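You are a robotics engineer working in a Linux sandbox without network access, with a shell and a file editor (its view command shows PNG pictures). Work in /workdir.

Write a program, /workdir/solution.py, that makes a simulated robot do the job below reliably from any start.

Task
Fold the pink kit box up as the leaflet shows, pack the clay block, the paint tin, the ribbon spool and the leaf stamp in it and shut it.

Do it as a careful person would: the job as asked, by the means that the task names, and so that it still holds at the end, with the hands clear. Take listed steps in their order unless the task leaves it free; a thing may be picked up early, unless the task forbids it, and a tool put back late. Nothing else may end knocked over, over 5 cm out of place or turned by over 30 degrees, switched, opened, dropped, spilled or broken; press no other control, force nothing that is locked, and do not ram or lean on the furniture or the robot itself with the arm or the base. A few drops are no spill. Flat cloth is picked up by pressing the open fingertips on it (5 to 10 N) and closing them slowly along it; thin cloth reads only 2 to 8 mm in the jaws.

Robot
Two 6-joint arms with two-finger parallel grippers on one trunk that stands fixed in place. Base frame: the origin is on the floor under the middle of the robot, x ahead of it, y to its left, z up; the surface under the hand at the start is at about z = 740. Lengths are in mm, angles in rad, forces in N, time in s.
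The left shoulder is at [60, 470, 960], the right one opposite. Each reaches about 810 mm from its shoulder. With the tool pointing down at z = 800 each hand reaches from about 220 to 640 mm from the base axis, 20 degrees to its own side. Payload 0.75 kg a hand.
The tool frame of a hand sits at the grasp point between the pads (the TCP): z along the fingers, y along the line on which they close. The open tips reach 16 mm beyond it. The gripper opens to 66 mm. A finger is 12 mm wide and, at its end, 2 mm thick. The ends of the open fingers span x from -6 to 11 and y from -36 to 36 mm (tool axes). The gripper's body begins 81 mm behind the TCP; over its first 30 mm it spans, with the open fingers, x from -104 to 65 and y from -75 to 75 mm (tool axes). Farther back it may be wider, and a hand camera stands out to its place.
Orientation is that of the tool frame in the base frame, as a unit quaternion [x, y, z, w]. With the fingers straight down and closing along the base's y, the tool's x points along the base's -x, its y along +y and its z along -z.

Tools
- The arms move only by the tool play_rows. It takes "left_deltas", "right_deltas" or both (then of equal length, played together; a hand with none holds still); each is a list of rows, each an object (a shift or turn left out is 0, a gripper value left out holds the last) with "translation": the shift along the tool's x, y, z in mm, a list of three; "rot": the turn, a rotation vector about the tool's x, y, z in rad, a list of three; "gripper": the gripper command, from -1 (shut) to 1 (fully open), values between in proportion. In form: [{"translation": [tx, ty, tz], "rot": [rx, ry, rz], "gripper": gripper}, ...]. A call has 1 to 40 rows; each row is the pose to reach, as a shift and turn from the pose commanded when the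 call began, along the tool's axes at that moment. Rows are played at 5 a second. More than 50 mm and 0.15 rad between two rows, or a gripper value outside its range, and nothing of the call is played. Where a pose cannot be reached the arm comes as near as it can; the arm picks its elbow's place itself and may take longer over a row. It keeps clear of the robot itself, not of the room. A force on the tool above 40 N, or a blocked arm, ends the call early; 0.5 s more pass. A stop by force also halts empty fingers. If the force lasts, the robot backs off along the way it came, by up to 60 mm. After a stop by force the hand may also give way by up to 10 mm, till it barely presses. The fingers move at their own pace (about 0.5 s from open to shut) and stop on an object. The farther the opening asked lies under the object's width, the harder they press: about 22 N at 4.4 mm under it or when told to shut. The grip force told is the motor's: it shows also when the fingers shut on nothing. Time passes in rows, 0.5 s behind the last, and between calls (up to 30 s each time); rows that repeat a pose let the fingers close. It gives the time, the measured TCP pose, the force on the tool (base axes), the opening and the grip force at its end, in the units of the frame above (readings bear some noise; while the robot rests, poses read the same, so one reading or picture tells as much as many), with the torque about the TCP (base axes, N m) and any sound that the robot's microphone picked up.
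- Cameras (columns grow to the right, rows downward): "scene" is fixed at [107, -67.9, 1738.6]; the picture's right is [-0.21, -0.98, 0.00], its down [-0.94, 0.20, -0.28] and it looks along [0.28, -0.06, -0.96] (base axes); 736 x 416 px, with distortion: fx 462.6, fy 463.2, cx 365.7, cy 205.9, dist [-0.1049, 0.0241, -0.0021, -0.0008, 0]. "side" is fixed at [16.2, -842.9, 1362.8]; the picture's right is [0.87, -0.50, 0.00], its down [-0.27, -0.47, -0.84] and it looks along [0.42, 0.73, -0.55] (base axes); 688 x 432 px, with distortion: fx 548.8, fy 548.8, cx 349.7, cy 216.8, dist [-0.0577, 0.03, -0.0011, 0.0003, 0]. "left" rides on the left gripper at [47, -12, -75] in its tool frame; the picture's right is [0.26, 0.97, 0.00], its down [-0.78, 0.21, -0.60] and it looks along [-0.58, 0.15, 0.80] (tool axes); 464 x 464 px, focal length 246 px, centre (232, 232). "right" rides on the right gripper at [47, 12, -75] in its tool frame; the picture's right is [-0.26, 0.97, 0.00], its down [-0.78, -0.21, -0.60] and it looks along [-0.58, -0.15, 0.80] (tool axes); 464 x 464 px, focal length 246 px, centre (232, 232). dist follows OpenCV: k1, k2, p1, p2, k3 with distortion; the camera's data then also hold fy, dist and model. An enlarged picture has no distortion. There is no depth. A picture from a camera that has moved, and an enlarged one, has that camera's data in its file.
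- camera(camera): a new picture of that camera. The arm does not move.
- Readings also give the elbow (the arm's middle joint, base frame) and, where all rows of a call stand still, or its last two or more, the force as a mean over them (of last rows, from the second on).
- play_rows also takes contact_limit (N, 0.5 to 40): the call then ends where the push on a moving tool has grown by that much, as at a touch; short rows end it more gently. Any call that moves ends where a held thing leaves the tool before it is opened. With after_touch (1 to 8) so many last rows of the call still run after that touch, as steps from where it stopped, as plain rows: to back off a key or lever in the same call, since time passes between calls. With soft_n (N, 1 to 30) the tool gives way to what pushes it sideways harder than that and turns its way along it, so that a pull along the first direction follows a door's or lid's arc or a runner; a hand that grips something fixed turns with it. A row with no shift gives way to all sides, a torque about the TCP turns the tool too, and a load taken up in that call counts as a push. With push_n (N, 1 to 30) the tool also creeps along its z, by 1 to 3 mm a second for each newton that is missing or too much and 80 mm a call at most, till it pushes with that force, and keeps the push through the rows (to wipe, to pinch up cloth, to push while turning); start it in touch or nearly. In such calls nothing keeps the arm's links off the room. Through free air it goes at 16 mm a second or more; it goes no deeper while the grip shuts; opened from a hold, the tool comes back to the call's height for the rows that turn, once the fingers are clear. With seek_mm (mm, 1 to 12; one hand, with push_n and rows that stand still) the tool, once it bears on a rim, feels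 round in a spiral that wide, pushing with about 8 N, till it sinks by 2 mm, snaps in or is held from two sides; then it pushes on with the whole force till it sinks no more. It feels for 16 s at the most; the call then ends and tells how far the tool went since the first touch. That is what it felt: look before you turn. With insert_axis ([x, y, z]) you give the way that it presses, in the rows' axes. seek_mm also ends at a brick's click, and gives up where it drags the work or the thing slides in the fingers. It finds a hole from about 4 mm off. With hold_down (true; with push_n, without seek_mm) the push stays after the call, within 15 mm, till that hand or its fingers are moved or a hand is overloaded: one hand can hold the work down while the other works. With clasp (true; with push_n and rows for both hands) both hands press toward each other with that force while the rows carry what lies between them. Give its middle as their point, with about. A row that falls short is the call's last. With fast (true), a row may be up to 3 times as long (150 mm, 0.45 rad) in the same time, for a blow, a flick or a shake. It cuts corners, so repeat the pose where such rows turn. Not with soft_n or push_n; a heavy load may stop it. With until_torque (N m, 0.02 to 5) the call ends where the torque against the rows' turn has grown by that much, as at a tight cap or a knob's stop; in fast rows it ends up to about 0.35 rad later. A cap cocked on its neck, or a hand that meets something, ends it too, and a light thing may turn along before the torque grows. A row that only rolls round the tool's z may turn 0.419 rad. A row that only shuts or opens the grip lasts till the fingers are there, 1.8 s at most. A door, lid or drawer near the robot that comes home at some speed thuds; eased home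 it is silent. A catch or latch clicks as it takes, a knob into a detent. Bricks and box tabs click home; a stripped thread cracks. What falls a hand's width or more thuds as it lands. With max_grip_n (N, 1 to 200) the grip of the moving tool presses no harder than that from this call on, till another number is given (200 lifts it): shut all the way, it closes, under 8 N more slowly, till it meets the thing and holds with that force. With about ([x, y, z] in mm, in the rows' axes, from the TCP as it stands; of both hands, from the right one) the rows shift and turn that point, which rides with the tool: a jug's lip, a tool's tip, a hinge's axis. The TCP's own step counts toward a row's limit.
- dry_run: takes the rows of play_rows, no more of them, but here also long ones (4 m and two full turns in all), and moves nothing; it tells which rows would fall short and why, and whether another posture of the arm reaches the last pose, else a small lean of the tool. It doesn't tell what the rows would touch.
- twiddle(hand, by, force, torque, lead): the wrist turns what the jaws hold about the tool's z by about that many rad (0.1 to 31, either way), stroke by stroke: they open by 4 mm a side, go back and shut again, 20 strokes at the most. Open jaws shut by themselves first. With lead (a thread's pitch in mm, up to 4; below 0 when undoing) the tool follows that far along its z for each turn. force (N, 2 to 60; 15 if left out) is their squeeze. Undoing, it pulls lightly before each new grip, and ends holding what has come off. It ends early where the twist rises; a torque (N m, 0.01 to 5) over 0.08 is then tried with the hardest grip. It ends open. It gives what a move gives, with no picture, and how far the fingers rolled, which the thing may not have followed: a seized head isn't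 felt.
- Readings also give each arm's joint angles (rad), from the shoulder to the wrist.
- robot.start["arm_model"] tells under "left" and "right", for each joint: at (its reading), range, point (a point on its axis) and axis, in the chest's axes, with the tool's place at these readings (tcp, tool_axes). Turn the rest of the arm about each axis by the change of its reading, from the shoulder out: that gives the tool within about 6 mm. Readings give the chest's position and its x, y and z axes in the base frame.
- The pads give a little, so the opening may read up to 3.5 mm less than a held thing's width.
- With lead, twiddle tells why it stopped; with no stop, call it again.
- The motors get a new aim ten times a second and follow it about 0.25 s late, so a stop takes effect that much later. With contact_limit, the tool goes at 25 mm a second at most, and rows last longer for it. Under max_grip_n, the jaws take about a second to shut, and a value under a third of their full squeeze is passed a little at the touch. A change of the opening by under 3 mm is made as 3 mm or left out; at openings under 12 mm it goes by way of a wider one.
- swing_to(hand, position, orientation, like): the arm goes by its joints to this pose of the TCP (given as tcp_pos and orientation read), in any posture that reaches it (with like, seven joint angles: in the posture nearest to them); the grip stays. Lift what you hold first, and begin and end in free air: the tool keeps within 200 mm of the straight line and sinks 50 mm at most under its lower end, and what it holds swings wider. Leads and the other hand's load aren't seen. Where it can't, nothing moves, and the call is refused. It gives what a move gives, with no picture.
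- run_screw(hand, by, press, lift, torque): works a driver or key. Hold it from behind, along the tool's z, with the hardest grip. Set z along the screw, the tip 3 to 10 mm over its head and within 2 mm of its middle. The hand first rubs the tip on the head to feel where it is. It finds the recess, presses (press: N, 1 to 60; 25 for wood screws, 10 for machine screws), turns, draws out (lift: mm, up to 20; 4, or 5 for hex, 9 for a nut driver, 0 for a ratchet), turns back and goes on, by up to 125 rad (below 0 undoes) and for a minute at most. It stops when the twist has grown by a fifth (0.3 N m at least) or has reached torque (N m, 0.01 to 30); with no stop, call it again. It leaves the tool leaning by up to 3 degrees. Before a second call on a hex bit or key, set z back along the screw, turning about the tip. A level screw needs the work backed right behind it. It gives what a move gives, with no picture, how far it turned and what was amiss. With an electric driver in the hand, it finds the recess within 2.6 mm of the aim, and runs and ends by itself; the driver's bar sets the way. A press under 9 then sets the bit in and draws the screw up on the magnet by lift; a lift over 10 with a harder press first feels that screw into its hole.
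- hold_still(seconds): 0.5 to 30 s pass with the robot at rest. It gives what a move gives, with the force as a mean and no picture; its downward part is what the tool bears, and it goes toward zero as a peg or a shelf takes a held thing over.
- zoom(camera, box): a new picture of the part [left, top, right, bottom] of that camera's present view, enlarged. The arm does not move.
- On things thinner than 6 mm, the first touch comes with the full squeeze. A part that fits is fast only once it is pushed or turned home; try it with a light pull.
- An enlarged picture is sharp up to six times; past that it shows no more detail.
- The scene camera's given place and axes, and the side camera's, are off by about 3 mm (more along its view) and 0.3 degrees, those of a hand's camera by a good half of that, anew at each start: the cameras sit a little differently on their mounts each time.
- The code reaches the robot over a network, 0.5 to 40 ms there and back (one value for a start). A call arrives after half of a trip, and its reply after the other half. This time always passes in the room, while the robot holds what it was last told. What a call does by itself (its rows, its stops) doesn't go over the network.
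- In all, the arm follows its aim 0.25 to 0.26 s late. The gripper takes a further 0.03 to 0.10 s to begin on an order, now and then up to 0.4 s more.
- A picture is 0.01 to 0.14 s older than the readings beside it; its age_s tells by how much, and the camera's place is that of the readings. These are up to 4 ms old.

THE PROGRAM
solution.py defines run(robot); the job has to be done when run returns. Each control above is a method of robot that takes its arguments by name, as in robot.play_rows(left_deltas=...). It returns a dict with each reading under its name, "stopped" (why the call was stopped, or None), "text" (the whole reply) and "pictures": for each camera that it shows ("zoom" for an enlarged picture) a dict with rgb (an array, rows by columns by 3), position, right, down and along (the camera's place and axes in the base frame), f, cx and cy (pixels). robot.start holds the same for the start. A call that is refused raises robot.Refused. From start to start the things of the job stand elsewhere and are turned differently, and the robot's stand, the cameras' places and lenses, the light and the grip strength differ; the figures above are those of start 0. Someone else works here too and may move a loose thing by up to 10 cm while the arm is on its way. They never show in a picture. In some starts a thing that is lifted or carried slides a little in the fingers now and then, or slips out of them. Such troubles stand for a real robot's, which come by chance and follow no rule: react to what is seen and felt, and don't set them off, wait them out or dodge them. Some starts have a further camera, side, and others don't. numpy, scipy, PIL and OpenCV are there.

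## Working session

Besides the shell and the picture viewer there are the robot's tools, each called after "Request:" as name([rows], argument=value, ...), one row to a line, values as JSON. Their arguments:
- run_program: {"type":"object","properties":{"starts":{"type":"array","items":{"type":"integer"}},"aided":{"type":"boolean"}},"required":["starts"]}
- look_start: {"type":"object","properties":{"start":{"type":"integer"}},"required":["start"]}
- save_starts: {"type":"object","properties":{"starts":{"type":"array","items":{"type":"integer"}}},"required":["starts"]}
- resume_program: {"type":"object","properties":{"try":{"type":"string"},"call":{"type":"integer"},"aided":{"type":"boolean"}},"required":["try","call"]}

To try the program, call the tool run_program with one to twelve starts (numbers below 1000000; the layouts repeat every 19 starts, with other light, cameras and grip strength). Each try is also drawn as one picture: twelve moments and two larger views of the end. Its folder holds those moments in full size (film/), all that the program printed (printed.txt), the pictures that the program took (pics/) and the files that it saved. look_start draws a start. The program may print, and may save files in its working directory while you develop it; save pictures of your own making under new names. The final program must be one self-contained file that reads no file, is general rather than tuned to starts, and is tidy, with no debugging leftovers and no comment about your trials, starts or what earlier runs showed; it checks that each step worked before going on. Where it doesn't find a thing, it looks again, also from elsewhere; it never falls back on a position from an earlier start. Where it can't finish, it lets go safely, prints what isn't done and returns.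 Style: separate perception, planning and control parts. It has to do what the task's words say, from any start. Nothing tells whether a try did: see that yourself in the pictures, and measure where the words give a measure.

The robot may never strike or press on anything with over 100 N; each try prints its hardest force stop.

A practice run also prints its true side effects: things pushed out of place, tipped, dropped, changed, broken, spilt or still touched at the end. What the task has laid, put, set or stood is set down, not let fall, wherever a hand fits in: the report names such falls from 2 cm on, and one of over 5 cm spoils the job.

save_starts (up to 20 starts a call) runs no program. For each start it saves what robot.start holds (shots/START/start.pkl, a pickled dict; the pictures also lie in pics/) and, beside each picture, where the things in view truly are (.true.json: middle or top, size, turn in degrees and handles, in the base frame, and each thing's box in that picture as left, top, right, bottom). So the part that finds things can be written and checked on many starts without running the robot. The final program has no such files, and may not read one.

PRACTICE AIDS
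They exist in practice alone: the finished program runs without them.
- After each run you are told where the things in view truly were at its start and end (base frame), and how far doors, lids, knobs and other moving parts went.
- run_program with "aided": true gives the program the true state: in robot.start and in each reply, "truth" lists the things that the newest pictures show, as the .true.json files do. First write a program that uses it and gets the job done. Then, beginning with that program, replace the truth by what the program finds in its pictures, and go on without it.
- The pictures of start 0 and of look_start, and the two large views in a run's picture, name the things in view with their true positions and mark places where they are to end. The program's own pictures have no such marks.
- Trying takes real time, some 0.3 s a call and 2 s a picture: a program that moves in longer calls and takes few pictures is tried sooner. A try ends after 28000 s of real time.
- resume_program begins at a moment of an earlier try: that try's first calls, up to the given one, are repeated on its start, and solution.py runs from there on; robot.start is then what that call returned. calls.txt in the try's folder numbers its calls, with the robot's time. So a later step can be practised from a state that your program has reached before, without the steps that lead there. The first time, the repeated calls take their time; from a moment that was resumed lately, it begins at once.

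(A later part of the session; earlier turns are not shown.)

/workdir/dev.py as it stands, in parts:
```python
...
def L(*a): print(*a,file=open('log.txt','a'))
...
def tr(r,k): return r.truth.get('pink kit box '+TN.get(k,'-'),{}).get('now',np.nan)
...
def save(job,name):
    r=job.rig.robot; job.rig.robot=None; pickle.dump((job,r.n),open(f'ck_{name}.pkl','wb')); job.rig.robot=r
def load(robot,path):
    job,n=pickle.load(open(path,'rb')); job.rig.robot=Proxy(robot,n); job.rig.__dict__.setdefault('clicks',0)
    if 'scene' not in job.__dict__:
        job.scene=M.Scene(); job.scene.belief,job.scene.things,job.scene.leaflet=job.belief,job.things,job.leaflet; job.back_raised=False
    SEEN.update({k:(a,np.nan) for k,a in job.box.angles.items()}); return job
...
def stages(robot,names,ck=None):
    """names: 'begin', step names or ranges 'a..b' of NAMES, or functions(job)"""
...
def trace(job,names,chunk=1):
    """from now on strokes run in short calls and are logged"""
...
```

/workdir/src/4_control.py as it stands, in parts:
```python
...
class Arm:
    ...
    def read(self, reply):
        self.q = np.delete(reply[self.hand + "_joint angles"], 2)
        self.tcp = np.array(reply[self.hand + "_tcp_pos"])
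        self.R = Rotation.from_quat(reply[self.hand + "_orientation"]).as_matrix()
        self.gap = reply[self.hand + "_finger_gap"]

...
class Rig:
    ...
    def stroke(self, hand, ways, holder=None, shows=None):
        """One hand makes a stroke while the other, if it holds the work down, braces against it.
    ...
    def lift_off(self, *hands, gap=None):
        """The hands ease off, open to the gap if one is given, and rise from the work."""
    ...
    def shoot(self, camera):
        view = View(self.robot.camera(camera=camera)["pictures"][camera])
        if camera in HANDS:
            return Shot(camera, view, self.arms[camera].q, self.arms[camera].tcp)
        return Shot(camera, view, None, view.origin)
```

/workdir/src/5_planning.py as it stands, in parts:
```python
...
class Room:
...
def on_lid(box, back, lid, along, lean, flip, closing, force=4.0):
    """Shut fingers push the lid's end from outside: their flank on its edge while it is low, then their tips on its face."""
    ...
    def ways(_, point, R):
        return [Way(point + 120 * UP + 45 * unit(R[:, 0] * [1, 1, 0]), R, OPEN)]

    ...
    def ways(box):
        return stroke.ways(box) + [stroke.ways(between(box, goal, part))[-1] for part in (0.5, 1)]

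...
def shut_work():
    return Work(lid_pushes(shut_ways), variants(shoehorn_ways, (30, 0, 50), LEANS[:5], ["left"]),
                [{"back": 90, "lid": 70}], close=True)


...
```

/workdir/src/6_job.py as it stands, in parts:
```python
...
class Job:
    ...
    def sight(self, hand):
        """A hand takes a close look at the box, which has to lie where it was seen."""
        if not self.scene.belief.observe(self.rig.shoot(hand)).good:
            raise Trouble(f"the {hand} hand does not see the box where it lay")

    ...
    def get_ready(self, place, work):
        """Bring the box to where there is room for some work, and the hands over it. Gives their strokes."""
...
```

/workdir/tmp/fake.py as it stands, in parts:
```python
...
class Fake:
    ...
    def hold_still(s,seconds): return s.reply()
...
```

```bash
cd /workdir && time python3 tmp/dry.py 2 begin,side-..shut 2>&1 | cut -c1-220 | tail -30
```

```text
put cpu0 #0 t=0 box [123.7 272.2] 50.0 err [0. 0. 0.] 
begin cpu1 #14 t=39 box [123.7 272.2] 50.0 err [0. 0. 0.] 
side- cpu9 #57 t=146 box [192. 333.] 45.0 err [91.2  5.3 -5. ] side-=64/0
side+ cpu4 #69 t=176 box [192. 333.] 45.0 err [91.2  5.3 -5. ] side+=64/0
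fear- cpu1 #77 t=205 box [192. 333.] 45.0 err [91.2  5.3 -5. ] frontE-=70/-0
fear+ cpu2 #85 t=230 box [192. 333.] 45.0 err [91.2  5.3 -5. ] frontE+=70/-0
front cpu11 #103 t=283 box [224. 284.] 45.0 err [79.2 62.6 -5. ] front=44/-0
roll cpu1 #186 t=372 box [224. 284.] 45.0 err [79.2 62.6 -5. ] front=90/-0 top=86/-0 inner=93/0 side+=89/0 side-=89/0 frontE+=90/-0 frontE-=90/-0
bear- cpu3 #197 t=396 box [224. 284.] 45.0 err [79.2 62.6 -5. ] backE-=92/0
bear+ cpu5 #212 t=432 box [398. 317.] 45.0 err [225.6 162.3  -5. ] backE+=92/nan
wing+ cpu4 #224 t=465 box [398. 317.] 45.0 err [225.6 162.3  -5. ] wing+=88/nan
wing- cpu2 #236 t=496 box [398. 317.] 45.0 err [225.6 162.3  -5. ] wing-=88/0
flap cpu2 #247 t=527 box [398. 317.] 45.0 err [225.6 162.3  -5. ] flap=88/nan
lift cpu3 #259 t=570 box [282. 295.] 60.0 err [128.   95.8  10. ] back=14/nan
back cpu2 #267 t=599 box [282. 295.] 60.0 err [128.   95.8  10. ] back=24/nan
pack cpu8 #299 t=675 box [282. 295.] 60.0 err [128.   95.8  10. ] 
shut cpu2 #312 t=715 box [282. 295.] 60.0 err [128.   95.8  10. ] back=88/nan lid=92/nan
real	1m1.741s
user	1m0.896s
sys	0m0.110s
```

```bash
cd /workdir && cat > tmp/mc.sh <<'EOF'
#!/bin/bash
# mc.sh "starts" stages [seed-offset] : dry runs, one line each
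for s in $1; do echo $s; done | xargs -P2 -I{} bash -c "echo {} \$(OMP_NUM_THREADS=1 OPENBLAS_NUM_THREADS=1 PAR=1 Q=1 SEED=\$(( ${3:-0} ? ${3:-0}+{} : 0 )) python3 /workdir/tmp/dry.py {} $2 2>&1 | cut -c1-170 | uniq | tail -3 | tr '\n' '|')"
EOF
chmod +x tmp/mc.sh; (tmp/mc.sh "$(seq 0 18)" begin,side-..shut 100 > tmp/mc1.txt 2>&1 &) 
cat > solution.py <<'EOF'
exec(open('/workdir/dev.py').read())
def run(robot): stages(robot,['pack','shut'],'/workdir/runs/050_start2/ck_raise_back.pkl')
EOF
python3 - <<'EOF'
exec(open('/workdir/dev.py').read())
job,n=pickle.load(open('/workdir/runs/050_start2/ck_raise_back.pkl','rb')); print(n,job.rig.__dict__.get('clicks'),job.things,job.belief.box.angles)
EOF
```

```text
382 2 {'paint tin': Thing(name='paint tin', foot=array([ 551.5, -200.9,  740. ]), yaw=0), 'clay block': Thing(name='clay block', foot=array([520.5, 254.1, 740. ]), yaw=np.int64(8)), 'ribbon spool': Thing(name='ribbon spool', foot=array([ 459.5, -291.9,  740. ]), yaw=0), 'leaf stamp': Thing(name='leaf stamp', foot=array([ 594.5, -123.9,  740. ]), yaw=np.int64(230))} {'base': np.float64(0.0), 'front': np.float64(90.0), 'top': np.float64(80.0), 'inner': np.float64(99.0), 'back': np.float64(20.66122074433202), 'lid': np.float64(-0.3530101258815187), 'flap': np.float64(88.22162910459798), 'side+': np.float64(88.0), 'side-': np.float64(88.0), 'front ear+': np.float64(90.0), 'front ear-': np.float64(90.0), 'back ear+': np.float64(84.56151684217907), 'back ear-': np.float64(86.98521326468304), 'wing+': np.float64(90.40759431682325), 'wing-': np.float64(91.22933494083087)}
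```

Request:
resume_program(try="050_start2", call=382, aided=true)

```text
start 2: the program ran to its end; ended at 949 s after 132 calls; force stops 1, the hardest at 40 N; side effects: none; picture: runs/052_start2/film.png
truly, at the start (base frame, mm): pink kit box middle [280.0, -105.0, 741.0], turned 140.0 degrees; clay block middle [487.0, 77.0, 749.0], turned -51.0 degrees; pink kit box inside top [279.0, -106.0, 743.0], turned 140.0 degrees; paint tin middle [531.0, -36.0, 749.0], turned -168.0 degrees; ribbon spool middle [426.0, -257.0, 749.0], turned -105.0 degrees; leaf stamp middle [599.0, -121.0, 749.0], turned -129.0 degrees; leaflet middle [469.0, -500.0, 873.0], turned -143.0 degrees; pink kit box left side middle [364.0, -176.0, 741.0], turned to 0.0 degrees (shut 90.0, open 0.0); pink kit box left back ear middle [290.0, -264.0, 741.0], turned to 0.0 degrees (shut 90.0, open 0.0); pink kit box left front ear middle [440.0, -87.0, 741.0], turned to -0.0 degrees (shut 90.0, open 0.0); pink kit box right front ear middle [271.0, 56.0, 741.0], turned to -0.0 degrees (shut 90.0, open 0.0); pink kit box left lid wing middle [209.0, -345.0, 741.0], turned to 0.0 degrees (shut 90.0, open 0.0); pink kit box front wall middle [354.0, -16.0, 741.0], turned to -0.0 degrees (shut 90.0, open 0.0); pink kit box wall top middle [372.0, 4.0, 741.0], turned to -0.0 degrees (shut 90.0, open 0.0); pink kit box inner wall middle [390.0, 25.0, 741.0], turned to 0.0 degrees (shut 90.0, open 0.0); pink kit box right side middle [195.0, -33.0, 741.0], turned to 0.0 degrees (shut 90.0, open 0.0)
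truly, at the end (base frame, mm): pink kit box middle [441.0, 6.0, 741.0], turned 163.0 degrees; clay block middle [430.0, 70.0, 752.0], turned -17.0 degrees; pink kit box inside top [440.0, 4.0, 743.0], turned 163.0 degrees; paint tin middle [472.0, 1.0, 752.0], turned -154.0 degrees; ribbon spool middle [413.0, 21.0, 752.0], turned -123.0 degrees; leaf stamp middle [497.0, 43.0, 752.0], turned -113.0 degrees; leaflet middle [469.0, -500.0, 873.0], turned -143.0 degrees; pink kit box wall top middle [466.0, 91.0, 790.0], turned to 87.6 degrees (shut 90.0, open 0.0); pink kit box front wall middle [467.0, 94.0, 766.0], turned to 89.4 degrees (shut 90.0, open 0.0); pink kit box inner wall middle [465.0, 87.0, 766.0], turned to 91.6 degrees (shut 90.0, open 0.0); pink kit box right side middle [358.0, 31.0, 766.0], turned to 89.1 degrees (shut 90.0, open 0.0); pink kit box lid middle [411.0, -93.0, 863.0], turned to 52.0 degrees (shut 90.0, open 0.0); pink kit box right lid wing middle [337.0, -51.0, 862.0], turned to 86.6 degrees (shut 90.0, open 0.0); pink kit box lid flap middle [422.0, -57.0, 944.0], turned to 89.0 degrees (shut 90.0, open 0.0); pink kit box left lid wing middle [496.0, -99.0, 862.0], turned to 86.8 degrees (shut 90.0, open 0.0); pink kit box back wall middle [410.0, -96.0, 760.0], turned to 50.3 degrees (shut 90.0, open 0.0)
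truly, parts that move: pink kit box left side turns from 90 (shut) to 0 (open) degrees: 0 at the start, 0 to 89.6 on the way, 89.1 at the end; pink kit box left back ear turns from 90 (shut) to 0 (open) degrees: 0 at the start, 0 to 106.2 on the way, 93.8 at the end; pink kit box left front ear turns from 90 (shut) to 0 (open) degrees: -0 at the start, -0 to 89.6 on the way, 89.6 at the end; pink kit box right front ear turns from 90 (shut) to 0 (open) degrees: -0 at the start, -0 to 89.6 on the way, 89.6 at the end; pink kit box left lid wing turns from 90 (shut) to 0 (open) degrees: 0 at the start, 0 to 89.9 on the way, 86.8 at the end; pink kit box front wall turns from 90 (shut) to 0 (open) degrees: -0 at the start, -0 to 89.8 on the way, 89.4 at the end; pink kit box wall top turns from 90 (shut) to 0 (open) degrees: -0 at the start, -0 to 87.6 on the way, 87.6 at the end; pink kit box inner wall turns from 90 (shut) to 0 (open) degrees: 0 at the start, 0 to 91.7 on the way, 91.6 at the end
pack cpu9 #432 t=731 box [285.8 297.3] 60.6 err [-1.7 -1.1 -0.4] 
shutting the lid: a move ended early: stopped in row 20 (right hand): the force on the tool passed its limit at 40 N (the readings are from after the stop); the commanded pose is now the measured one
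shutting the lid: the clay block or the paint tin or the ribbon spool or the leaf stamp is not to be found
shutting the lid: the clay block or the paint tin or the ribbon spool or the leaf stamp is not to be found
shutting the lid did not work
FAILED in shut #514 t=946 box [313.8 307.6] 73.1 err [-1.6 -1.6  0.1] back=48/50 lid=54/52 wing+=89/87 wing-=91/87
```

```bash
cd /workdir && cut -c1-200 runs/052_start2/log.txt | sed 's/side-=.*//; s/side+=.*//' | head -120; cat tl.sh
```

```text
STAGE pack
transfer clay block [547.7 188.4] -> [294.2 261.3] left (270, 0, 0, 1) 323
#383 left n=34 tip [547.8 185.2] z77.6 miss [-2.2  2.4  1.6] gap 65.9 
thing clay block 25 [546.3 188.4] 8 0.85
#385 left n=7 tip [545.2 185.9] z3.0 miss [-2.5  1.1 -1. ] gap 65.9 
#386 left n=4 tip [544.  186.7] z3.1 miss [-2.8 -0.4 -0.9] gap 49.7 
#387 left n=3 tip [543.7 189.7] z35.1 miss [-0.8 -2.7  1.1] gap 49.7 
#388 left n=9 tip [293.9 260.6] z75.5 miss [-0.8  0.2 -3.3] gap 49.7 
look left 199 0.99 sur 0.8 [-0.3 -0.5 -0.2] [-0. -0.  0.] [ 0.3  0.2 -0.   0.1 -0.2 -0.1 -0.6 -0.2 -0.  -0. ] 
#390 left n=8 tip [294.4 258.6] z3.1 miss [-2.2  1.8 -3.7] gap 49.7 
#391 left n=10 tip [293.5 260.8] z79.8 miss [-1.2 -0.5  1. ] gap 59.4 
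  try left 347 1.0 sur 0.4 misfit 853 [ 0.3  1.2 -0.1  0.  -0.  -0.  -0.  -0.  -0.  -0. ] 
  try right 475 0.97 sur 0.7 misfit 1963 [-0.3 -0.1 -0.  -0.5  0.5 -0.   0.6  0.3 -0.2 -0.2] 
chose True 1 {}
#394 left n=31 tip [438.6  28.8] z171.9 miss [ 0.5 -0.2  1.9] gap 65.9 
#395 right n=8 tip [-84.7 453.7] z243.3 miss [ 1.  -0.7  3.3] gap 65.6 
  try scene 610 0.93 sur 0.7 misfit 1714 [ 0.2  0.4  0.1  0.2 -0.3 -0.5 -0.2 -0.1 -0.4 -0.2] 
chose True 1 {}
thing paint tin 9 [247.2 531.3] 0 0.94
thing clay block 9 [297.5 264.2] 330 0.91
thing ribbon spool 9 [117.1 531.3] 0 0.89
thing leaf stamp 9 [332.  508.7] 230 0.88
transfer paint tin [247.2 531.3] -> [259.1 337. ] right (120, 0, -10, 1) 360
#397 right n=12 tip [250.3 528.8] z77.9 miss [0.4 4.  0.8] gap 65.6 
thing paint tin 25 [247.2 531.3] 0 0.69
#399 right n=7 tip [247.4 527.2] z2.5 miss [-2.8  3.1 -2.6] gap 65.6 
#400 right n=4 tip [246.8 528.8] z2.0 miss [-2.   1.5 -3.1] gap 44.0 
#401 right n=3 tip [246.9 529.3] z34.3 miss [-1.6  1.2 -0.8] gap 44.0 
#402 right n=7 tip [255.6 338.1] z76.6 miss [-1.7 -3.3 -3.2] gap 44.0 
look right 294 0.87 sur 1.2 [-0.1  0.4  0.5] [ 0.  -0.1 -0. ] [-0.  -0.2  0.   1.1 -0.8  0.1  0.6  0.7 -0.1] 
#404 right n=8 tip [255.7 338.1] z5.5 miss [-1.6 -2.9 -2.3] gap 44.0 
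#405 right n=10 tip [259.8 336.6] z79.8 miss [ 0.3  1.  -0. ] gap 54.8 
  try right 361 0.95 sur 0.6 misfit 232 [-0.2 -0.7  0.1  0.5 -0.3  0.   0.3  0.3 -0. ] 
chose True 1 {}
#407 right n=13 tip [-86.  451.6] z241.5 miss [-1.4 -0.1  1.5] gap 65.6 
  try scene 610 0.93 sur 0.6 misfit 1720 [ 0.4  1.  -0.2  0.1 -0.1 -0.4 -0.2  0.1 -0.3] 
chose True 1 {}
thing paint tin 9 [257.5 338.6] 0 0.87
thing clay block 9 [297.5 264.2] 330 0.91
thing ribbon spool 9 [117.1 531.3] 0 0.89
thing leaf stamp 9 [332.  508.7] 230 0.88
transfer ribbon spool [117.1 531.3] -> [228.7 279.1] right (90, 0, 0, 1) 360
#409 right n=10 tip [119.2 533. ] z76.4 miss [2.7 0.3 0.4] gap 65.6 
thing ribbon spool 25 [117.1 532.7] 0 0.77
#411 right n=7 tip [117.2 532.6] z4.3 miss [-0.   0.1  0.3] gap 65.6 
#412 right n=4 tip [116.  532.5] z1.6 miss [-0.9 -0.6 -2.4] gap 51.0 
#413 right n=3 tip [119.  533.7] z34.8 miss [2.1 0.7 0.8] gap 51.0 
#414 right n=11 tip [230.8 279.3] z76.5 miss [ 1.7  1.4 -2.3] gap 51.0 
look right 202 0.92 sur 0.9 [0.3 0.1 0.6] [ 0.  -0.1  0. ] [-0.2 -0.2 -0.  -0.   0.   0.  -0.1  0.2  0. ] 
#416 right n=8 tip [228.5 279. ] z10.2 miss [0.  0.2 3.4] gap 51.3 
#417 right n=10 tip [229.5 278.8] z79.1 miss [0.6 1.1 0.3] gap 61.3 
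  try right 253 0.88 sur 0.2 misfit 156 [-0.2 -0.4 -0.1 -0.   0.   0.  -0.   0.  -0. ] 
chose True 1 {}
#419 right n=14 tip [-88.7 451.5] z243.4 miss [-3.5 -2.   3.4] gap 65.9 
  try scene 609 0.93 sur 0.5 misfit 1710 [ 0.6  0.7  0.1  0.1 -0.1 -0.3 -0.1  0.1 -0.2] 
chose True 1 {}
thing paint tin 9 [257.5 338.6] 0 0.87
thing clay block 9 [299.6 263.5] 330 0.84
thing ribbon spool 9 [229.8 280.5] 0 0.43
thing leaf stamp 9 [332.  508.7] 230 0.89
thing ribbon spool 400 [228.8 281. ] 0 0.43
transfer leaf stamp [332.  508.7] -> [323.3 331.9] right (270, 0, -20, 1) 10
#421 right n=14 tip [332.  508.2] z74.5 miss [-0.4  0.3 -3.6] gap 55.9 
thing leaf stamp 25 [332.  508.7] 230 0.78
#423 right n=7 tip [330.4 506.3] z2.8 miss [-2.8  0.6 -3.2] gap 55.9 
#424 right n=4 tip [332.7 507.2] z2.8 miss [-0.6  1.6 -3.3] gap 33.5 
#425 right n=3 tip [332.1 508.4] z36.5 miss [-0.2  0.3  0.4] gap 33.2 
#426 right n=7 tip [324.9 331.2] z79.7 miss [ 0.7  1.6 -1.1] gap 33.2 
look right 126 0.83 sur 0.9 [ 0.6 -0.   0.5] [ 0. -0.  0.] [-0.2  0.   0.  -0.   0.   0.   0.   0.  -0. ] 
#428 right n=8 tip [322.9 329.8] z10.8 miss [-1.5  1.1  1.9] gap 33.2 
#429 right n=9 tip [323.4 332.3] z80.6 miss [ 0.6 -0.3 -0.3] gap 43.2 
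  try right 155 0.97 sur 0.2 misfit 3418 [ 0.5  0.2  0.1  0.  -0.  -0.   0.   0.  -0. ] 
chose True 1 {}
#431 right n=14 tip [-82.4 450.8] z239.4 miss [ 0.4  3.  -0.6] gap 65.9 
  try scene 609 0.93 sur 0.4 misfit 1831 [ 0.8  0.3  0.   0.  -0.1 -0.2 -0.1  0.1 -0.2] 
chose True 1 {}
thing paint tin 9 [259.  338.6] 0 0.86
thing clay block 9 [300.3 262.7] 332 0.82
thing ribbon spool 9 [230.5 281.2] 0 0.43
thing leaf stamp 9 [323.2 331.7] 242 0.72
thing ribbon spool 400 [230.2 281. ] 0 0.43
thing leaf stamp 400 [322.8 331.2] 242 0.73
STAGE shut
plans 49 28
pair ('right', {'along': -25, 'lean': 10, 'flip': -1, 'closing': 90}) ('left', {'along': 30, 'lean': 0, 'flip': 1})
#433 left n=12 tip [359. 245.] z83.9 miss [-0.3  0.8 -1.1] gap 0.0 
#434 right n=20 tip [-21.2 409.7] z124.8 miss [1.2 0.6 1.6] gap 0.0 
look right 289 0.97 sur 0.7 [0.2 0.2 0.1] [ 0. -0.  0.] [-0.1 -0.3 -0.  -0.3 -0.3  0.1 -0.  -0.1 -0. ] 
look left 329 0.8 sur 1.3 [ 0.7  0.9 -0.4] [ 0.  0. -0.] [-0.2 -0.6 -0.   0.   0.1  0.   0.1 -0.   0. ] 
#437 left n=4 tip [358.8 244.7] z58.8 miss [-0.4  1.8 -3.2] gap 0.0 
#438 left n=4 tip [358.9 243.6] z54.6 miss [-1.1  2.6 -0.4] gap 0.0 
#440 right n=58 tip [339.6 308.7] z72.0 miss [-2.3 -4.5 -6.6] gap 0.0 
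#441 right n=1 tip [342.3 307.6] z78.2 miss [-1.1 -1.8 -4.4] gap 0.0 
#442 left n=9 tip [369.6 239.4] z47.4 miss [-1.   5.3 -7.6] gap 0.0 
#443 right n=20 tip [328.5 322.6] z107.3 miss [-0.8 -1.9 -1.9] gap 0.0 left n=20 tip [369.6 239.3] z47.3 miss [-1.1  5.4 -7.7] gap 0.0 
#444 left n=8 tip [372.5 240. ] z76.9 miss [2.6 1.6 2.9] gap 0.0 
  try left 216 0.48 sur 0.6 misfit 9824 [ 1.6 -0.7  0.5  0.   0.  -0.  -0.1 -0.  -0. ] POOR
  try right 518 0.94 sur 1.8 misfit 624 [  1.2   0.2   0.6  -2.4 -20.1   0.    0.    0.   -0. ] 
  try left 433 0.97 sur 0.9 misfit 427 [ 1.6 -0.8  0.5 -2.4  6.5  0.3 -0.1 -0.  -0. ] 
  try right 517 0.93 sur 1.7 misfit 1015 [ 0.4  0.2  0.1  2.1 -0.5  0.2 -0.2 -0.  -0. ] 
  try left 216 0.48 sur 0.6 misfit 9824 [ 1.6 -0.7  0.5  0.   0.  -0.  -0.1 -0.  -0. ] POOR
  try right 380 0.69 sur 1.8 misfit 20962 [ 6.4 -2.7  0.6  1.   0.8  0.  -0.1 -0.  -0. ] 
  try left 216 0.48 sur 0.6 misfit 9824 [ 1.6 -0.7  0.5  0.   0.  -0.  -0.1 -0.  -0. ] POOR
  try right 376 0.68 sur 1.9 misfit 13977 [ 6.6 -2.8  0.6  0.   0.   0.  -0.1 -0.  -0. ] 
  try left 216 0.48 sur 0.6 misfit 9824 [ 1.6 -0.7  0.5  0.   0.  -0.  -0.1 -0.  -0. ] POOR
  try right 376 0.68 sur 1.9 misfit 13984 [ 6.6 -2.8  0.6  0.   0.   0.  -0.1 -0.  -0. ] 
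  try left 216 0.48 sur 0.6 misfit 9824 [ 1.6 -0.7  0.5  0.   0.  -0.  -0.1 -0.  -0. ] POOR
  try right 376 0.68 sur 1.9 misfit 13984 [ 6.6 -2.8  0.6  0.   0.   0.  -0.1 -0.  -0. ] 
chose False 6 {'back': 86, 'lid': 72}
#447 left n=12 tip [438.9  28.7] z171.5 miss [0.7 0.1 1.5] gap 65.9 
#448 right n=19 tip [-85.9 453.6] z241.5 miss [ 0.  -1.4  1.5] gap 65.9 
  try scene 290 0.62 sur 0.4 misfit 2551 [ 0.1  1.2  0.1  0.  -0.1  0.   0.   0.   0. ] 
  try scene 382 0.82 sur 3.1 misfit 1952 [ -0.4   1.   -0.  -36.6   3.1   0.1   0.    0.    0. ] 
  try scene 388 0.83 sur 2.8 misfit 1905 [ -0.3   1.   -0.  -33.6  -4.3   0.    0.    0.    0. ] 
  try scene 411 0.88 sur 1.6 misfit 1835 [ -0.1   1.3   0.  -14.6 -10.8   0.    0.    0.    0. ] 
  try scene 421 0.9 sur 2.0 misfit 1829 [-0.1  1.1  0.1  6.  22.8  0.   0.   0.   0. ] 
  try scene 297 0.63 sur 0.5 misfit 6577 [-0.1  1.4 -0.1  0.9  0.   0.   0.   0.   0. ] 
  try scene 295 0.63 sur 0.5 misfit 6591 [-0.1  1.4 -0.1  0.6  0.   0.   0.   0.   0. ] 
chose True 7 {'back': 51, 'lid': 53}
thing paint tin 9 [261.8 340. ] 0 0.51
grep "${1:-^T\|^look}" $(ls -d /workdir/runs/*${2} | tail -1)/log.txt | sed 's/  */ /g' | cut -c1-${3:-150}
```

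View /workdir/runs/052_start2/film.png

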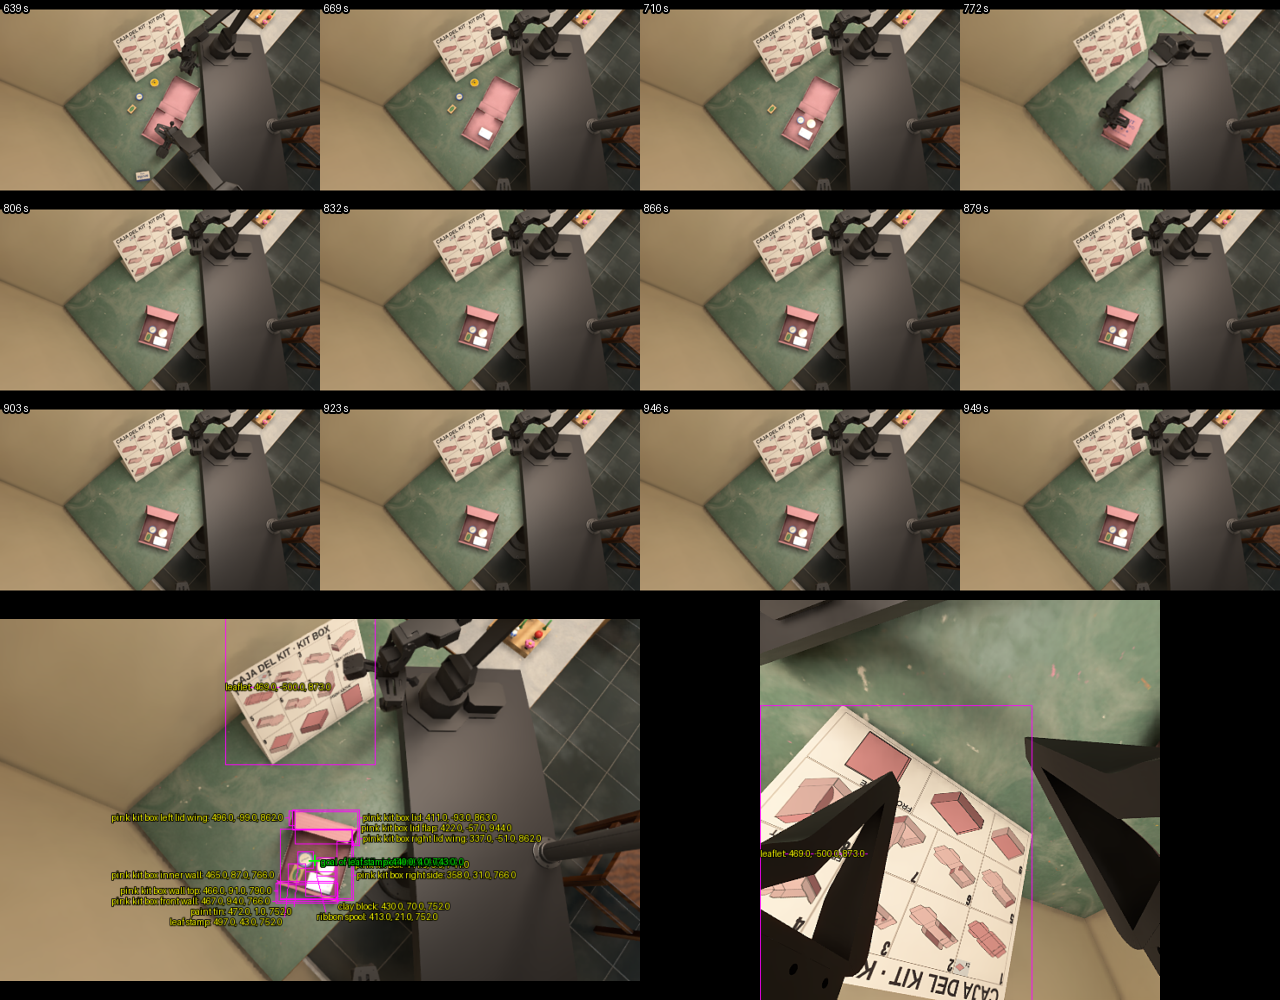

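```bash
cd /workdir && ls runs/052_start2/pics | grep png | head -50 | tr '\n' ' '; cat sheet.py; sed -n '120,200p' runs/052_start2/log.txt | cut -c1-150 | grep -v '^  try'
```

```text
436_scene.png 438_left.png 443_left.png 446_left.png 447_right.png 450_scene.png 452_right.png 457_right.png 460_right.png 462_scene.png 464_right.png 469_right.png 472_right.png 474_scene.png 476_right.png 481_right.png 484_right.png 486_scene.png 489_right.png 490_left.png 499_left.png 500_right.png 504_scene.png 507_right.png 508_left.png 514_left.png 515_right.png 519_scene.png 521_right.png 523_scene.png 525_left.png 527_scene.png 529_right.png 531_scene.png 533_left.png 535_scene.png 537_left.png 539_scene.png 541_right.png 543_scene.png 544_scene.png 546_right.png 548_scene.png 550_left.png 552_scene.png 554_right.png 556_scene.png 558_left.png 560_scene.png 562_left.png import sys,glob,os
from PIL import Image, ImageDraw
run=sorted(glob.glob('runs/*'+(sys.argv[1] if sys.argv[1]!='-' else '')+'*'))[-1] if not os.path.isdir(sys.argv[1]) else sys.argv[1]
fs=[f for f in sorted(glob.glob(run+'/pics/*.png')) if not os.path.basename(f).startswith('000')]
sel=eval('fs'+sys.argv[2]) if len(sys.argv)>2 else fs
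H=int(sys.argv[3]) if len(sys.argv)>3 else 380
ims=[]
for f in sel:
    im=Image.open(f).convert('RGB'); im=im.resize((im.width*H//im.height,H)); ImageDraw.Draw(im).text((3,3),os.path.basename(f)[:-4],fill='yellow'); ims.append(im)
rows=[[]]
for im in ims:
    if sum(i.width for i in rows[-1])+im.width>1560: rows.append([])
    rows[-1].append(im)
W=Image.new('RGB',(max(sum(i.width for i in r) for r in rows),H*len(rows)))
for k,r in enumerate(rows):
    x=0
    for im in r: W.paste(im,(x,k*H)); x+=im.width
W.save('tmp/a.png'); print(run,len(fs))
thing paint tin 9 [261.8 340. ] 0 0.51
thing clay block 9 [300.3 264.2] 332 0.92
thing ribbon spool 9 [229.8 283.4] 0 0.09
thing leaf stamp 9 [325.3 332.4] 242 0.68
thing paint tin 400 [175.8 628.2] 0 0.53
thing ribbon spool 400 [293.8 257. ] 0 0.28
thing leaf stamp 400 [325.7 332.6] 242 0.68
plans 69 28
pair ('right', {'along': -25, 'lean': 0, 'flip': 1, 'closing': 0}) ('left', {'along': 50, 'lean': -10, 'flip': 1})
#450 left n=13 tip [354.6 227.5] z83.5 miss [ 1.8 -0.1 -1.5] gap 0.0 side-=90 side+=90 frontE-=90 frontE+=90 backE-=89 backE+=88 front=89 top=88 inner
#451 right n=10 tip [186.7 351.1] z211.4 miss [-1.2  0.8  1.5] gap 0.0 side-=90 side+=90 frontE-=90 frontE+=90 backE-=89 backE+=88 front=89 top=88 inn
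look right 516 0.99 sur 0.9 [ 0.1  0.1 -0. ] [0.1 0.  0. ] [-0.  -0.1 -0.1 -0.3  1.9 -0.  -0.  -0.1  0. ] 
look left 311 0.97 sur 2.1 [-0.3  1.2  1.1] [-0.  -0.  -0.1] [ 0.4 -0.7  0.   0.5 -0.4  0.1  0.2  0.1 -0. ] 
#454 left n=4 tip [354.4 226.6] z60.4 miss [ 0.6  1.1 -1.6] gap 0.0 side-=90 side+=90 frontE-=90 frontE+=90 backE-=89 backE+=88 front=89 top=88 inner=
#455 left n=4 tip [354.7 224.5] z54.5 miss [-0.7  2.9 -0.5] gap 0.0 side-=90 side+=90 frontE-=90 frontE+=90 backE-=89 backE+=88 front=89 top=88 inner=
T STOP a move ended early: stopped in row 20 (right hand): the force on the tool passed its limit at 40 N (the readings are from after the stop); the 
#456 right n=22 tip [341.9 312.5] z197.5 miss [ 0.3 -0.3  0.4] gap 0.3 side-=89 side+=89 frontE-=90 frontE+=90 backE-=106 backE+=88 front=90 top=88 in
#457 right n=5 tip [341.1 315.1] z233.6 miss [ 1.3 -2.4 16.1] gap 28.1 side-=89 side+=89 frontE-=90 frontE+=90 backE-=106 backE+=94 front=89 top=88 in
#458 left n=9 tip [393.1 227.7] z100.9 miss [18.9  9.4 26.9] gap 28.4 side-=89 side+=89 frontE-=90 frontE+=90 backE-=106 backE+=93 front=89 top=88 inn
chose True 6 {'back': 48, 'lid': 55}
#461 left n=13 tip [451.7  28.7] z187.9 miss [ 9.7  9.1 17.9] gap 65.9 side-=89 side+=89 frontE-=90 frontE+=90 backE-=94 backE+=93 front=89 top=88 inn
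#463 right n=14 tip [-88.7 453. ] z240.9 miss [-2.3 -3.   0.9] gap 65.9 side-=89 side+=89 frontE-=90 frontE+=90 backE-=94 backE+=93 front=89 top=88 in
chose True 7 {'back': 48, 'lid': 54}
thing paint tin 9 [212.3 338.6] 0 0.00
thing clay block 9 [344.2 257.1] 164 0.68
thing ribbon spool 9 [222. 236.] 0 0.01
thing leaf stamp 9 [339.5 332.4] 234 0.38
thing paint tin 400 [330.6 333.3] 0 0.88
thing clay block 400 [351.8 252.7] 346 0.75
thing ribbon spool 400 [301.6 277.5] 0 0.28
thing leaf stamp 400 [379.4 321.3] 246 0.44
plans 73 28
pair ('right', {'along': -25, 'lean': 0, 'flip': 1, 'closing': 0}) ('left', {'along': 50, 'lean': -10, 'flip': 1})
#465 right n=15 tip [247.3 514. ] z119.3 miss [ 0.9 -2.2 -0.7] gap 65.9 side-=89 side+=89 frontE-=90 frontE+=90 backE-=94 backE+=93 front=89 top=88 in
look right 176 0.52 sur 0.4 [-0.  -0.1  0. ] [ 0. -0. -0.] [-0.   0.   0.1  0.3  0.1  0.   0.   0.  -0. ] POOR
thing clay block 9 [360.4 238. ] 110 0.08
thing leaf stamp 9 [375.5 323.2] 248 0.71
thing paint tin 130 [134.3 430.5] 0 0.19
thing ribbon spool 130 [263.  634.1] 0 0.06
thing clay block 130 [155.5 395.1] 104 0.35
thing leaf stamp 130 [153.4 402.9] 284 0.24
#467 right n=15 tip [-84.8 451.9] z239.0 miss [-0.4  0.4 -1. ] gap 65.9 side-=89 side+=89 frontE-=90 frontE+=90 backE-=94 backE+=93 front=89 top=88 in
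chose True 1 {}
thing clay block 9 [344.2 257.1] 164 0.68
thing paint tin 400 [330.6 333.3] 0 0.87
thing ribbon spool 400 [301.6 277.5] 0 0.28
thing leaf stamp 400 [379.4 321.3] 246 0.44
thing clay block 400 [351.8 252.7] 346 0.75
#469 left n=21 tip [545.6 240.3] z145.1 miss [14.8 14.3 25.1] gap 65.9 side-=89 side+=89 frontE-=90 frontE+=90 backE-=94 backE+=93 front=89 top=88 inn
look left 393 0.86 sur 2.0 [ 0.7  0.2 -0.6] [ 0.2 -0.2  0.1] [-0.6 -0.7 -0.1  0.2 -0.1 -0.  -0.5 -0.  -0.1] 
thing clay block 9 [332.8 258.5] 6 0.53
thing paint tin 9 [326.4 334.7] 0 0.83
thing ribbon spool 130 [294.  277.5] 0 0.61
thing leaf stamp 130 [372.5 323.4] 246 0.41
thing clay block 130 [330.8 259.1] 6 0.53
#471 left n=21 tip [448.8  30. ] z188.3 miss [ 8.6  6.2 18.3] gap 65.9 side-=89 side+=89 frontE-=90 frontE+=90 backE-=94 backE+=93 front=89 top=88 inn
chose True 1 {}
thing clay block 9 [344.2 257.1] 164 0.68
thing paint tin 9 [330.6 333.3] 0 0.88
thing ribbon spool 400 [301.6 277.5] 0 0.27
```

```bash
cd /workdir && python3 - <<'EOF'
from PIL import Image
d='runs/052_start2/pics/'
ims=[]
for n,box in (('450_scene',(250,120,450,370)),('486_scene',(250,120,450,370))):
    ims.append(Image.open(d+n+'.png').crop(box).resize((371,464),Image.LANCZOS))
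for n in ('472_right','484_right','490_left','499_left','500_right'): ims.append(Image.open(d+n+'.png').resize((400,400)))
W=Image.new('RGB',(1600,864)); x=0
for im in ims[:4]: W.paste(im,(x,0)); x+=im.width
x=0
for im in ims[4:]: W.paste(im,(x,464)); x+=im.width
W.save('tmp/a.png')
EOF
cat tmp/mc1.txt
```

```text
0 finished|
1 finished|
2 finished|
3 finished|
4 finished|
5 finished|
6 finished|
7 packing the things: no hand can take the leaf stamp to its place|packing the things did not work|FAILED in pack #295 t=687 box [277.3 294.7] 62.2 err [118.5 103.7 34.2] |
8 finished|
9 finished|
10 folding the right-hand front ear: the two hands find no room for this step|finished|
11 finished|
12 finished|
13 finished|
14 finished|
15 finished|
```

View /workdir/tmp/a.png

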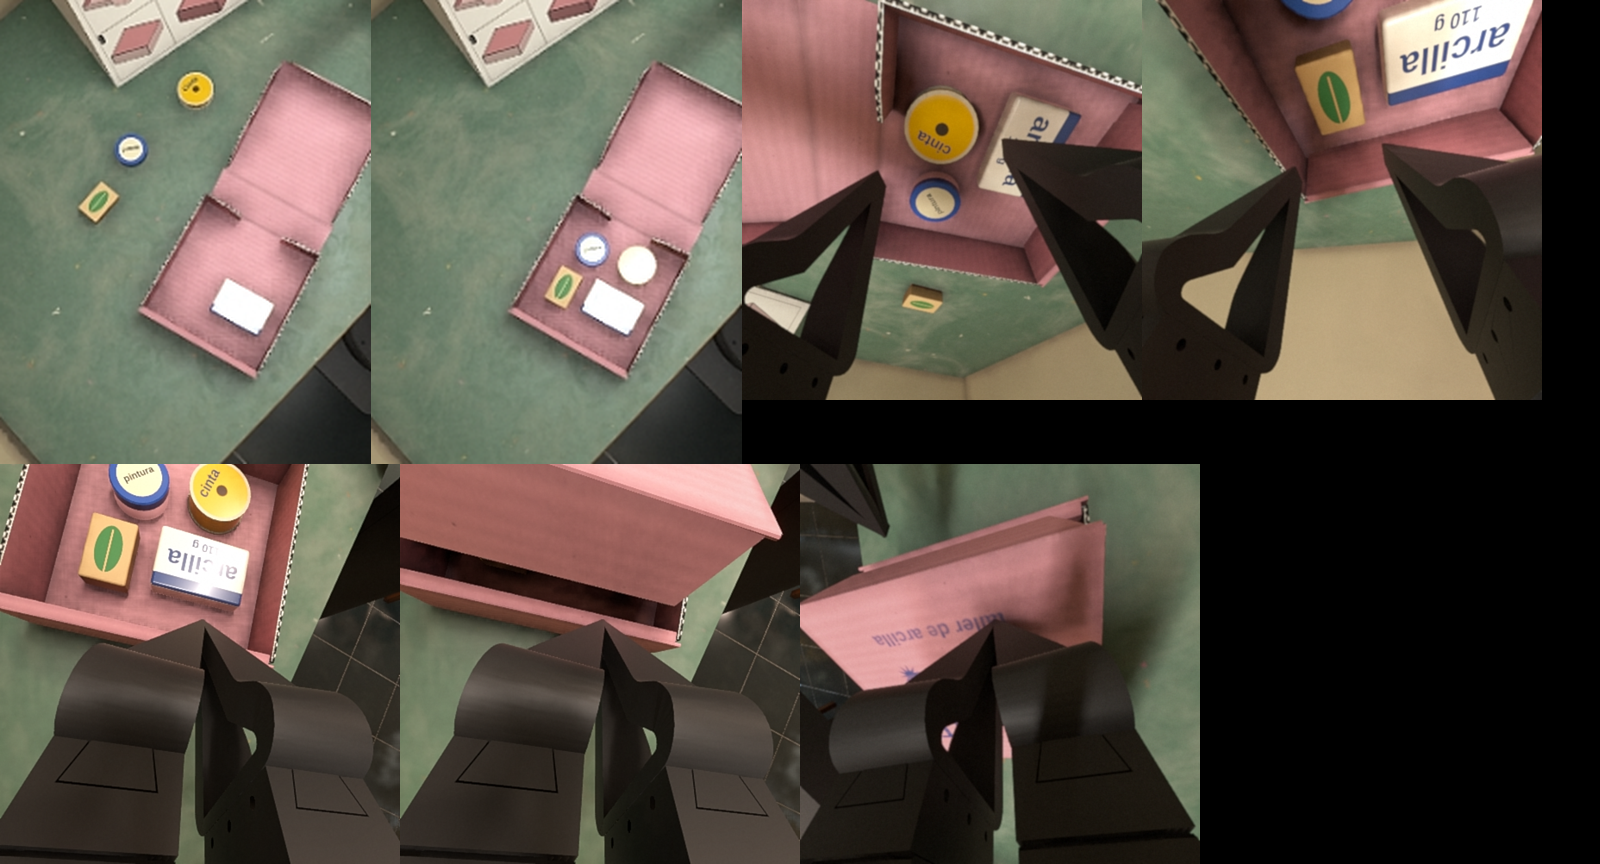

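```bash
cd /workdir && grep -n -B1 -A3 '^432' runs/052_start2/calls.txt | cut -c1-140; head -3 runs/052_start2/calls.txt | cut -c1-140; grep -h '^T\|^#' runs/051_start2/log.txt | tail -42 | sed 's/side-=.*back=/back=/' | cut -c1-150; cat tmp/mc1.txt | tail -3
```

```text
431-431 730.9 s play_rows
432:432 731.0 s camera
433-433 737.4 s play_rows
434-434 741.9 s play_rows
435-435 741.9 s camera
1 0.8 s swing_to
2 1.5 s swing_to
3 4.1 s play_rows
#383 left n=9 tip [355.2 242.1] z80.2 miss [-3.1  2.9 -4.8] gap 0.0 side-=89 side+=89 frontE-=90 backE+=92 front=89 top=88 inner=92 lid=-2 wing-=90 wi
#384 right n=15 tip [-25.4 410.1] z123.8 miss [0.6 0.1 0.3] gap 0.0 side-=89 side+=89 frontE-=90 backE+=92 front=89 top=88 inner=92 lid=-2 wing-=90 wi
#386 left n=4 tip [356.  243.1] z58.7 miss [-1.7  3.  -3.3] gap 0.0 side-=89 side+=89 frontE-=90 backE+=92 front=89 top=88 inner=92 lid=-2 wing-=90 wi
#387 left n=4 tip [356.7 242.3] z55.0 miss [-1.8  4.  -0. ] gap 0.0 side-=89 side+=89 frontE-=90 backE+=92 front=89 top=88 inner=92 lid=-2 wing-=90 wi
#389 right n=58 tip [339.9 308. ] z71.3 miss [-0.7 -1.8 -7.3] gap 0.0 side-=89 side+=89 frontE-=90 backE+=92 front=90 top=88 inner=92 lid=82 wing-=90 
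#390 right n=1 tip [338.7 308. ] z72.0 miss [ -1.6  -2.6 -11. ] gap 0.0 side-=89 side+=89 frontE-=90 backE+=92 front=90 top=88 inner=92 lid=82 wing-=9
#391 right n=1 tip [338.7 308. ] z76.3 miss [ -1.6  -2.6 -10.7] gap 0.0 side-=89 side+=89 frontE-=90 backE+=92 front=90 top=88 inner=92 lid=81 wing-=9
#392 left n=12 tip [367.3 237.5] z47.0 miss [-2.   7.  -8.1] gap 0.0 side-=89 side+=89 frontE-=90 backE+=92 front=89 top=88 inner=92 lid=81 wing-=90 w
#393 right n=4 tip [343.7 307.3] z48.6 miss [ 0.1 -1.  -5.1] gap 0.0 left n=4 tip [367.2 237.6] z47.0 miss [-2.   6.9 -8.1] gap 0.0 side-=90 side+=90 
T at 57,-26,49 push 3,0,-5 lag 1,1,5 gap 0/0 | nan 92 89 90 89 | box 0,0,-1 0 F 13 19
#394 right n=4 tip [344.1 307.1] z48.6 miss [ 0.2 -0.5 -5.1] gap 0.0 left n=4 tip [367.3 237.7] z47.0 miss [-1.9  6.9 -8.1] gap 0.0 side-=90 side+=90 
T at 57,-25,49 push 3,0,-5 lag 0,0,5 gap 0/0 | nan 92 89 90 89 | box 0,0,-1 0 F 12 18
#395 right n=4 tip [344.7 306.8] z48.3 miss [ 0.5  0.1 -5.4] gap 0.0 left n=4 tip [367.1 237.7] z47.0 miss [-2.   6.8 -8.1] gap 0.0 side-=90 side+=90 
T at 58,-25,48 push 6,0,-8 lag 0,0,5 gap 0/0 | nan 92 89 90 89 | box 0,0,0 0 F 10 19
#396 right n=2 tip [344.9 306.8] z48.1 miss [ 0.6  0.2 -5.5] gap 0.0 left n=2 tip [367.2 237.7] z46.9 miss [-2.   6.8 -8.1] gap 0.0 side-=90 side+=90 
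T at 58,-25,48 push 6,0,-8 lag 0,0,6 gap 0/0 | nan 92 89 90 89 | box 0,0,0 0 F 9 18
#397 right n=4 tip [345.  306.8] z47.8 miss [ 0.7  0.3 -5.9] gap 0.0 left n=4 tip [367.  237.9] z46.7 miss [-2.   6.6 -8.3] gap 0.0 side-=90 side+=90 
T at 58,-25,48 push 10,0,-14 lag -1,0,6 gap 0/0 | nan 92 89 90 89 | box 0,0,0 0 F 17 18
#398 right n=3 tip [345.  306.8] z47.8 miss [ 0.7  0.3 -5.9] gap 0.0 left n=3 tip [367.  237.9] z46.7 miss [-2.   6.6 -8.3] gap 0.0 side-=90 side+=90 
T at 58,-25,48 push 10,0,-14 lag -1,0,6 gap 0/0 | nan 92 89 90 89 | box 0,0,0 0 F 16 18
#399 right n=4 tip [344.9 306.9] z47.9 miss [ 0.7  0.1 -5.8] gap 0.0 left n=4 tip [366.9 237.9] z46.7 miss [-2.   6.5 -8.3] gap 0.0 side-=90 side+=90 
T at 58,-26,48 push 14,0,-22 lag 0,1,6 gap 0/0 | nan 92 89 90 89 | box 0,0,0 0 F 20 19
#400 right n=3 tip [344.9 306.9] z47.9 miss [ 0.7  0.1 -5.8] gap 0.0 left n=3 tip [366.9 237.9] z46.7 miss [-2.1  6.5 -8.4] gap 0.0 side-=90 side+=90 
T at 58,-26,48 push 14,0,-22 lag 0,1,6 gap 0/0 | nan 92 89 90 89 | box 0,0,0 0 F 20 19
#401 right n=4 tip [342.6 307.5] z47.3 miss [-0.6 -1.9 -6.4] gap 0.0 left n=4 tip [366.5 238.3] z46.7 miss [-2.1  6.  -8.3] gap 0.0 side-=90 side+=90 
T at 56,-25,47 push 10,0,-28 lag 2,0,6 gap 0/0 | nan 95 89 90 85 | box 0,0,0 0 F 24 17
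#402 right n=3 tip [342.5 307.5] z47.3 miss [-0.6 -2.  -6.4] gap 0.0 left n=3 tip [366.4 238.3] z46.7 miss [-2.1  5.9 -8.3] gap 0.0 side-=90 side+=90 
T at 55,-26,47 push 10,0,-28 lag 2,1,6 gap 0/0 | nan 95 89 90 85 | box 0,0,0 0 F 24 17
#403 right n=4 tip [341.  307.5] z49.5 miss [-1.7 -3.1 -4.2] gap 0.0 left n=4 tip [366.5 238.1] z46.8 miss [-2.2  6.1 -8.2] gap 0.0 side-=90 side+=90 
T at 54,-25,49 push 3,0,-9 lag 4,0,4 gap 0/0 | nan 94 89 90 86 | box 0,0,0 0 F 6 19
#404 right n=4 tip [339.5 309.8] z58.3 miss [-1.  -2.4 -3.6] gap 0.0 left n=4 tip [367.3 237.8] z46.9 miss [-1.8  6.9 -8.1] gap 0.0 side-=90 side+=90 
T at 52,-27,58 push 0,0,0 lag 3,0,4 gap 0/0 | nan 92 89 90 87 | box 0,0,1 0 F 8 19
#405 right n=4 tip [335.1 314.6] z76.1 miss [-0.4 -2.2 -2.3] gap 0.0 left n=4 tip [367.5 237.8] z46.9 miss [-1.7  7.  -8.1] gap 0.0 side-=90 side+=90 
T at 46,-30,76 push 0,0,0 lag 2,1,2 gap 0/0 | nan 92 89 90 87 | box 0,0,1 0 F 14 17
#406 right n=3 tip [331.6 317.6] z88.1 miss [-0.6 -1.7 -2.6] gap 0.0 left n=3 tip [367.6 237.8] z46.8 miss [-1.6  7.1 -8.2] gap 0.0 side-=90 side+=90 
T at 42,-32,88 push 0,0,0 lag 2,0,3 gap 0/0 | nan 92 89 90 87 | box 0,0,1 0 F 12 18
13 finished|
14 finished|
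15 finished|
```

```bash
cd /workdir && cat > solution.py <<'EOF'
exec(open('/workdir/dev.py').read())
def enter(job):
    push, guide = job.get_ready(PACK_PLACE, shut_work())
    job.sight(guide.hand); job.pg=(push,guide)
    pushing, guiding = push.ways(job.box), guide.ways(job.box)
    entered = 1 + next(i for i, way in enumerate(pushing) if way.firm)
    job.rig.stroke(guide.hand, guiding[:-3])
    job.rig.stroke(push.hand, pushing[:entered])
    job.rig.stroke(guide.hand, guiding[-3:])
def press(job):
    push,guide=job.pg; box=job.box; k=push.ways.keywords; r=job.rig.robot
    trace(job,['back','lid','wing-','wing+','flap','front'],4)
    shut=on_lid(box,90,90,force=0,**k)
    for f,d in ((3,5),(8,12),(14,12),(14,22),(10,28)):
        L('T --',f,d)
        job.rig.stroke('right',[on_lid(box,90,b,**k) for b in (84,88)]+[shut._replace(push=f*box.u-d*UP)]*8,'left')
        job.rig.stroke('right',[shut,shut._replace(tip=shut.tip+22*UP,step=8)],'left')
        if tr(r,'lid')>87: break
    job.rig.stroke('right',[shut._replace(tip=shut.tip+45*UP,step=8)],'left')
    job.rig.lift_off('left'); job.rig.shoot('left'); job.rig.shoot('right'); r.hold_still(seconds=5)
def run(robot): stages(robot,[enter,press],'/workdir/runs/052_start2/ck_pack.pkl')
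EOF
```

```text
(no output)
```

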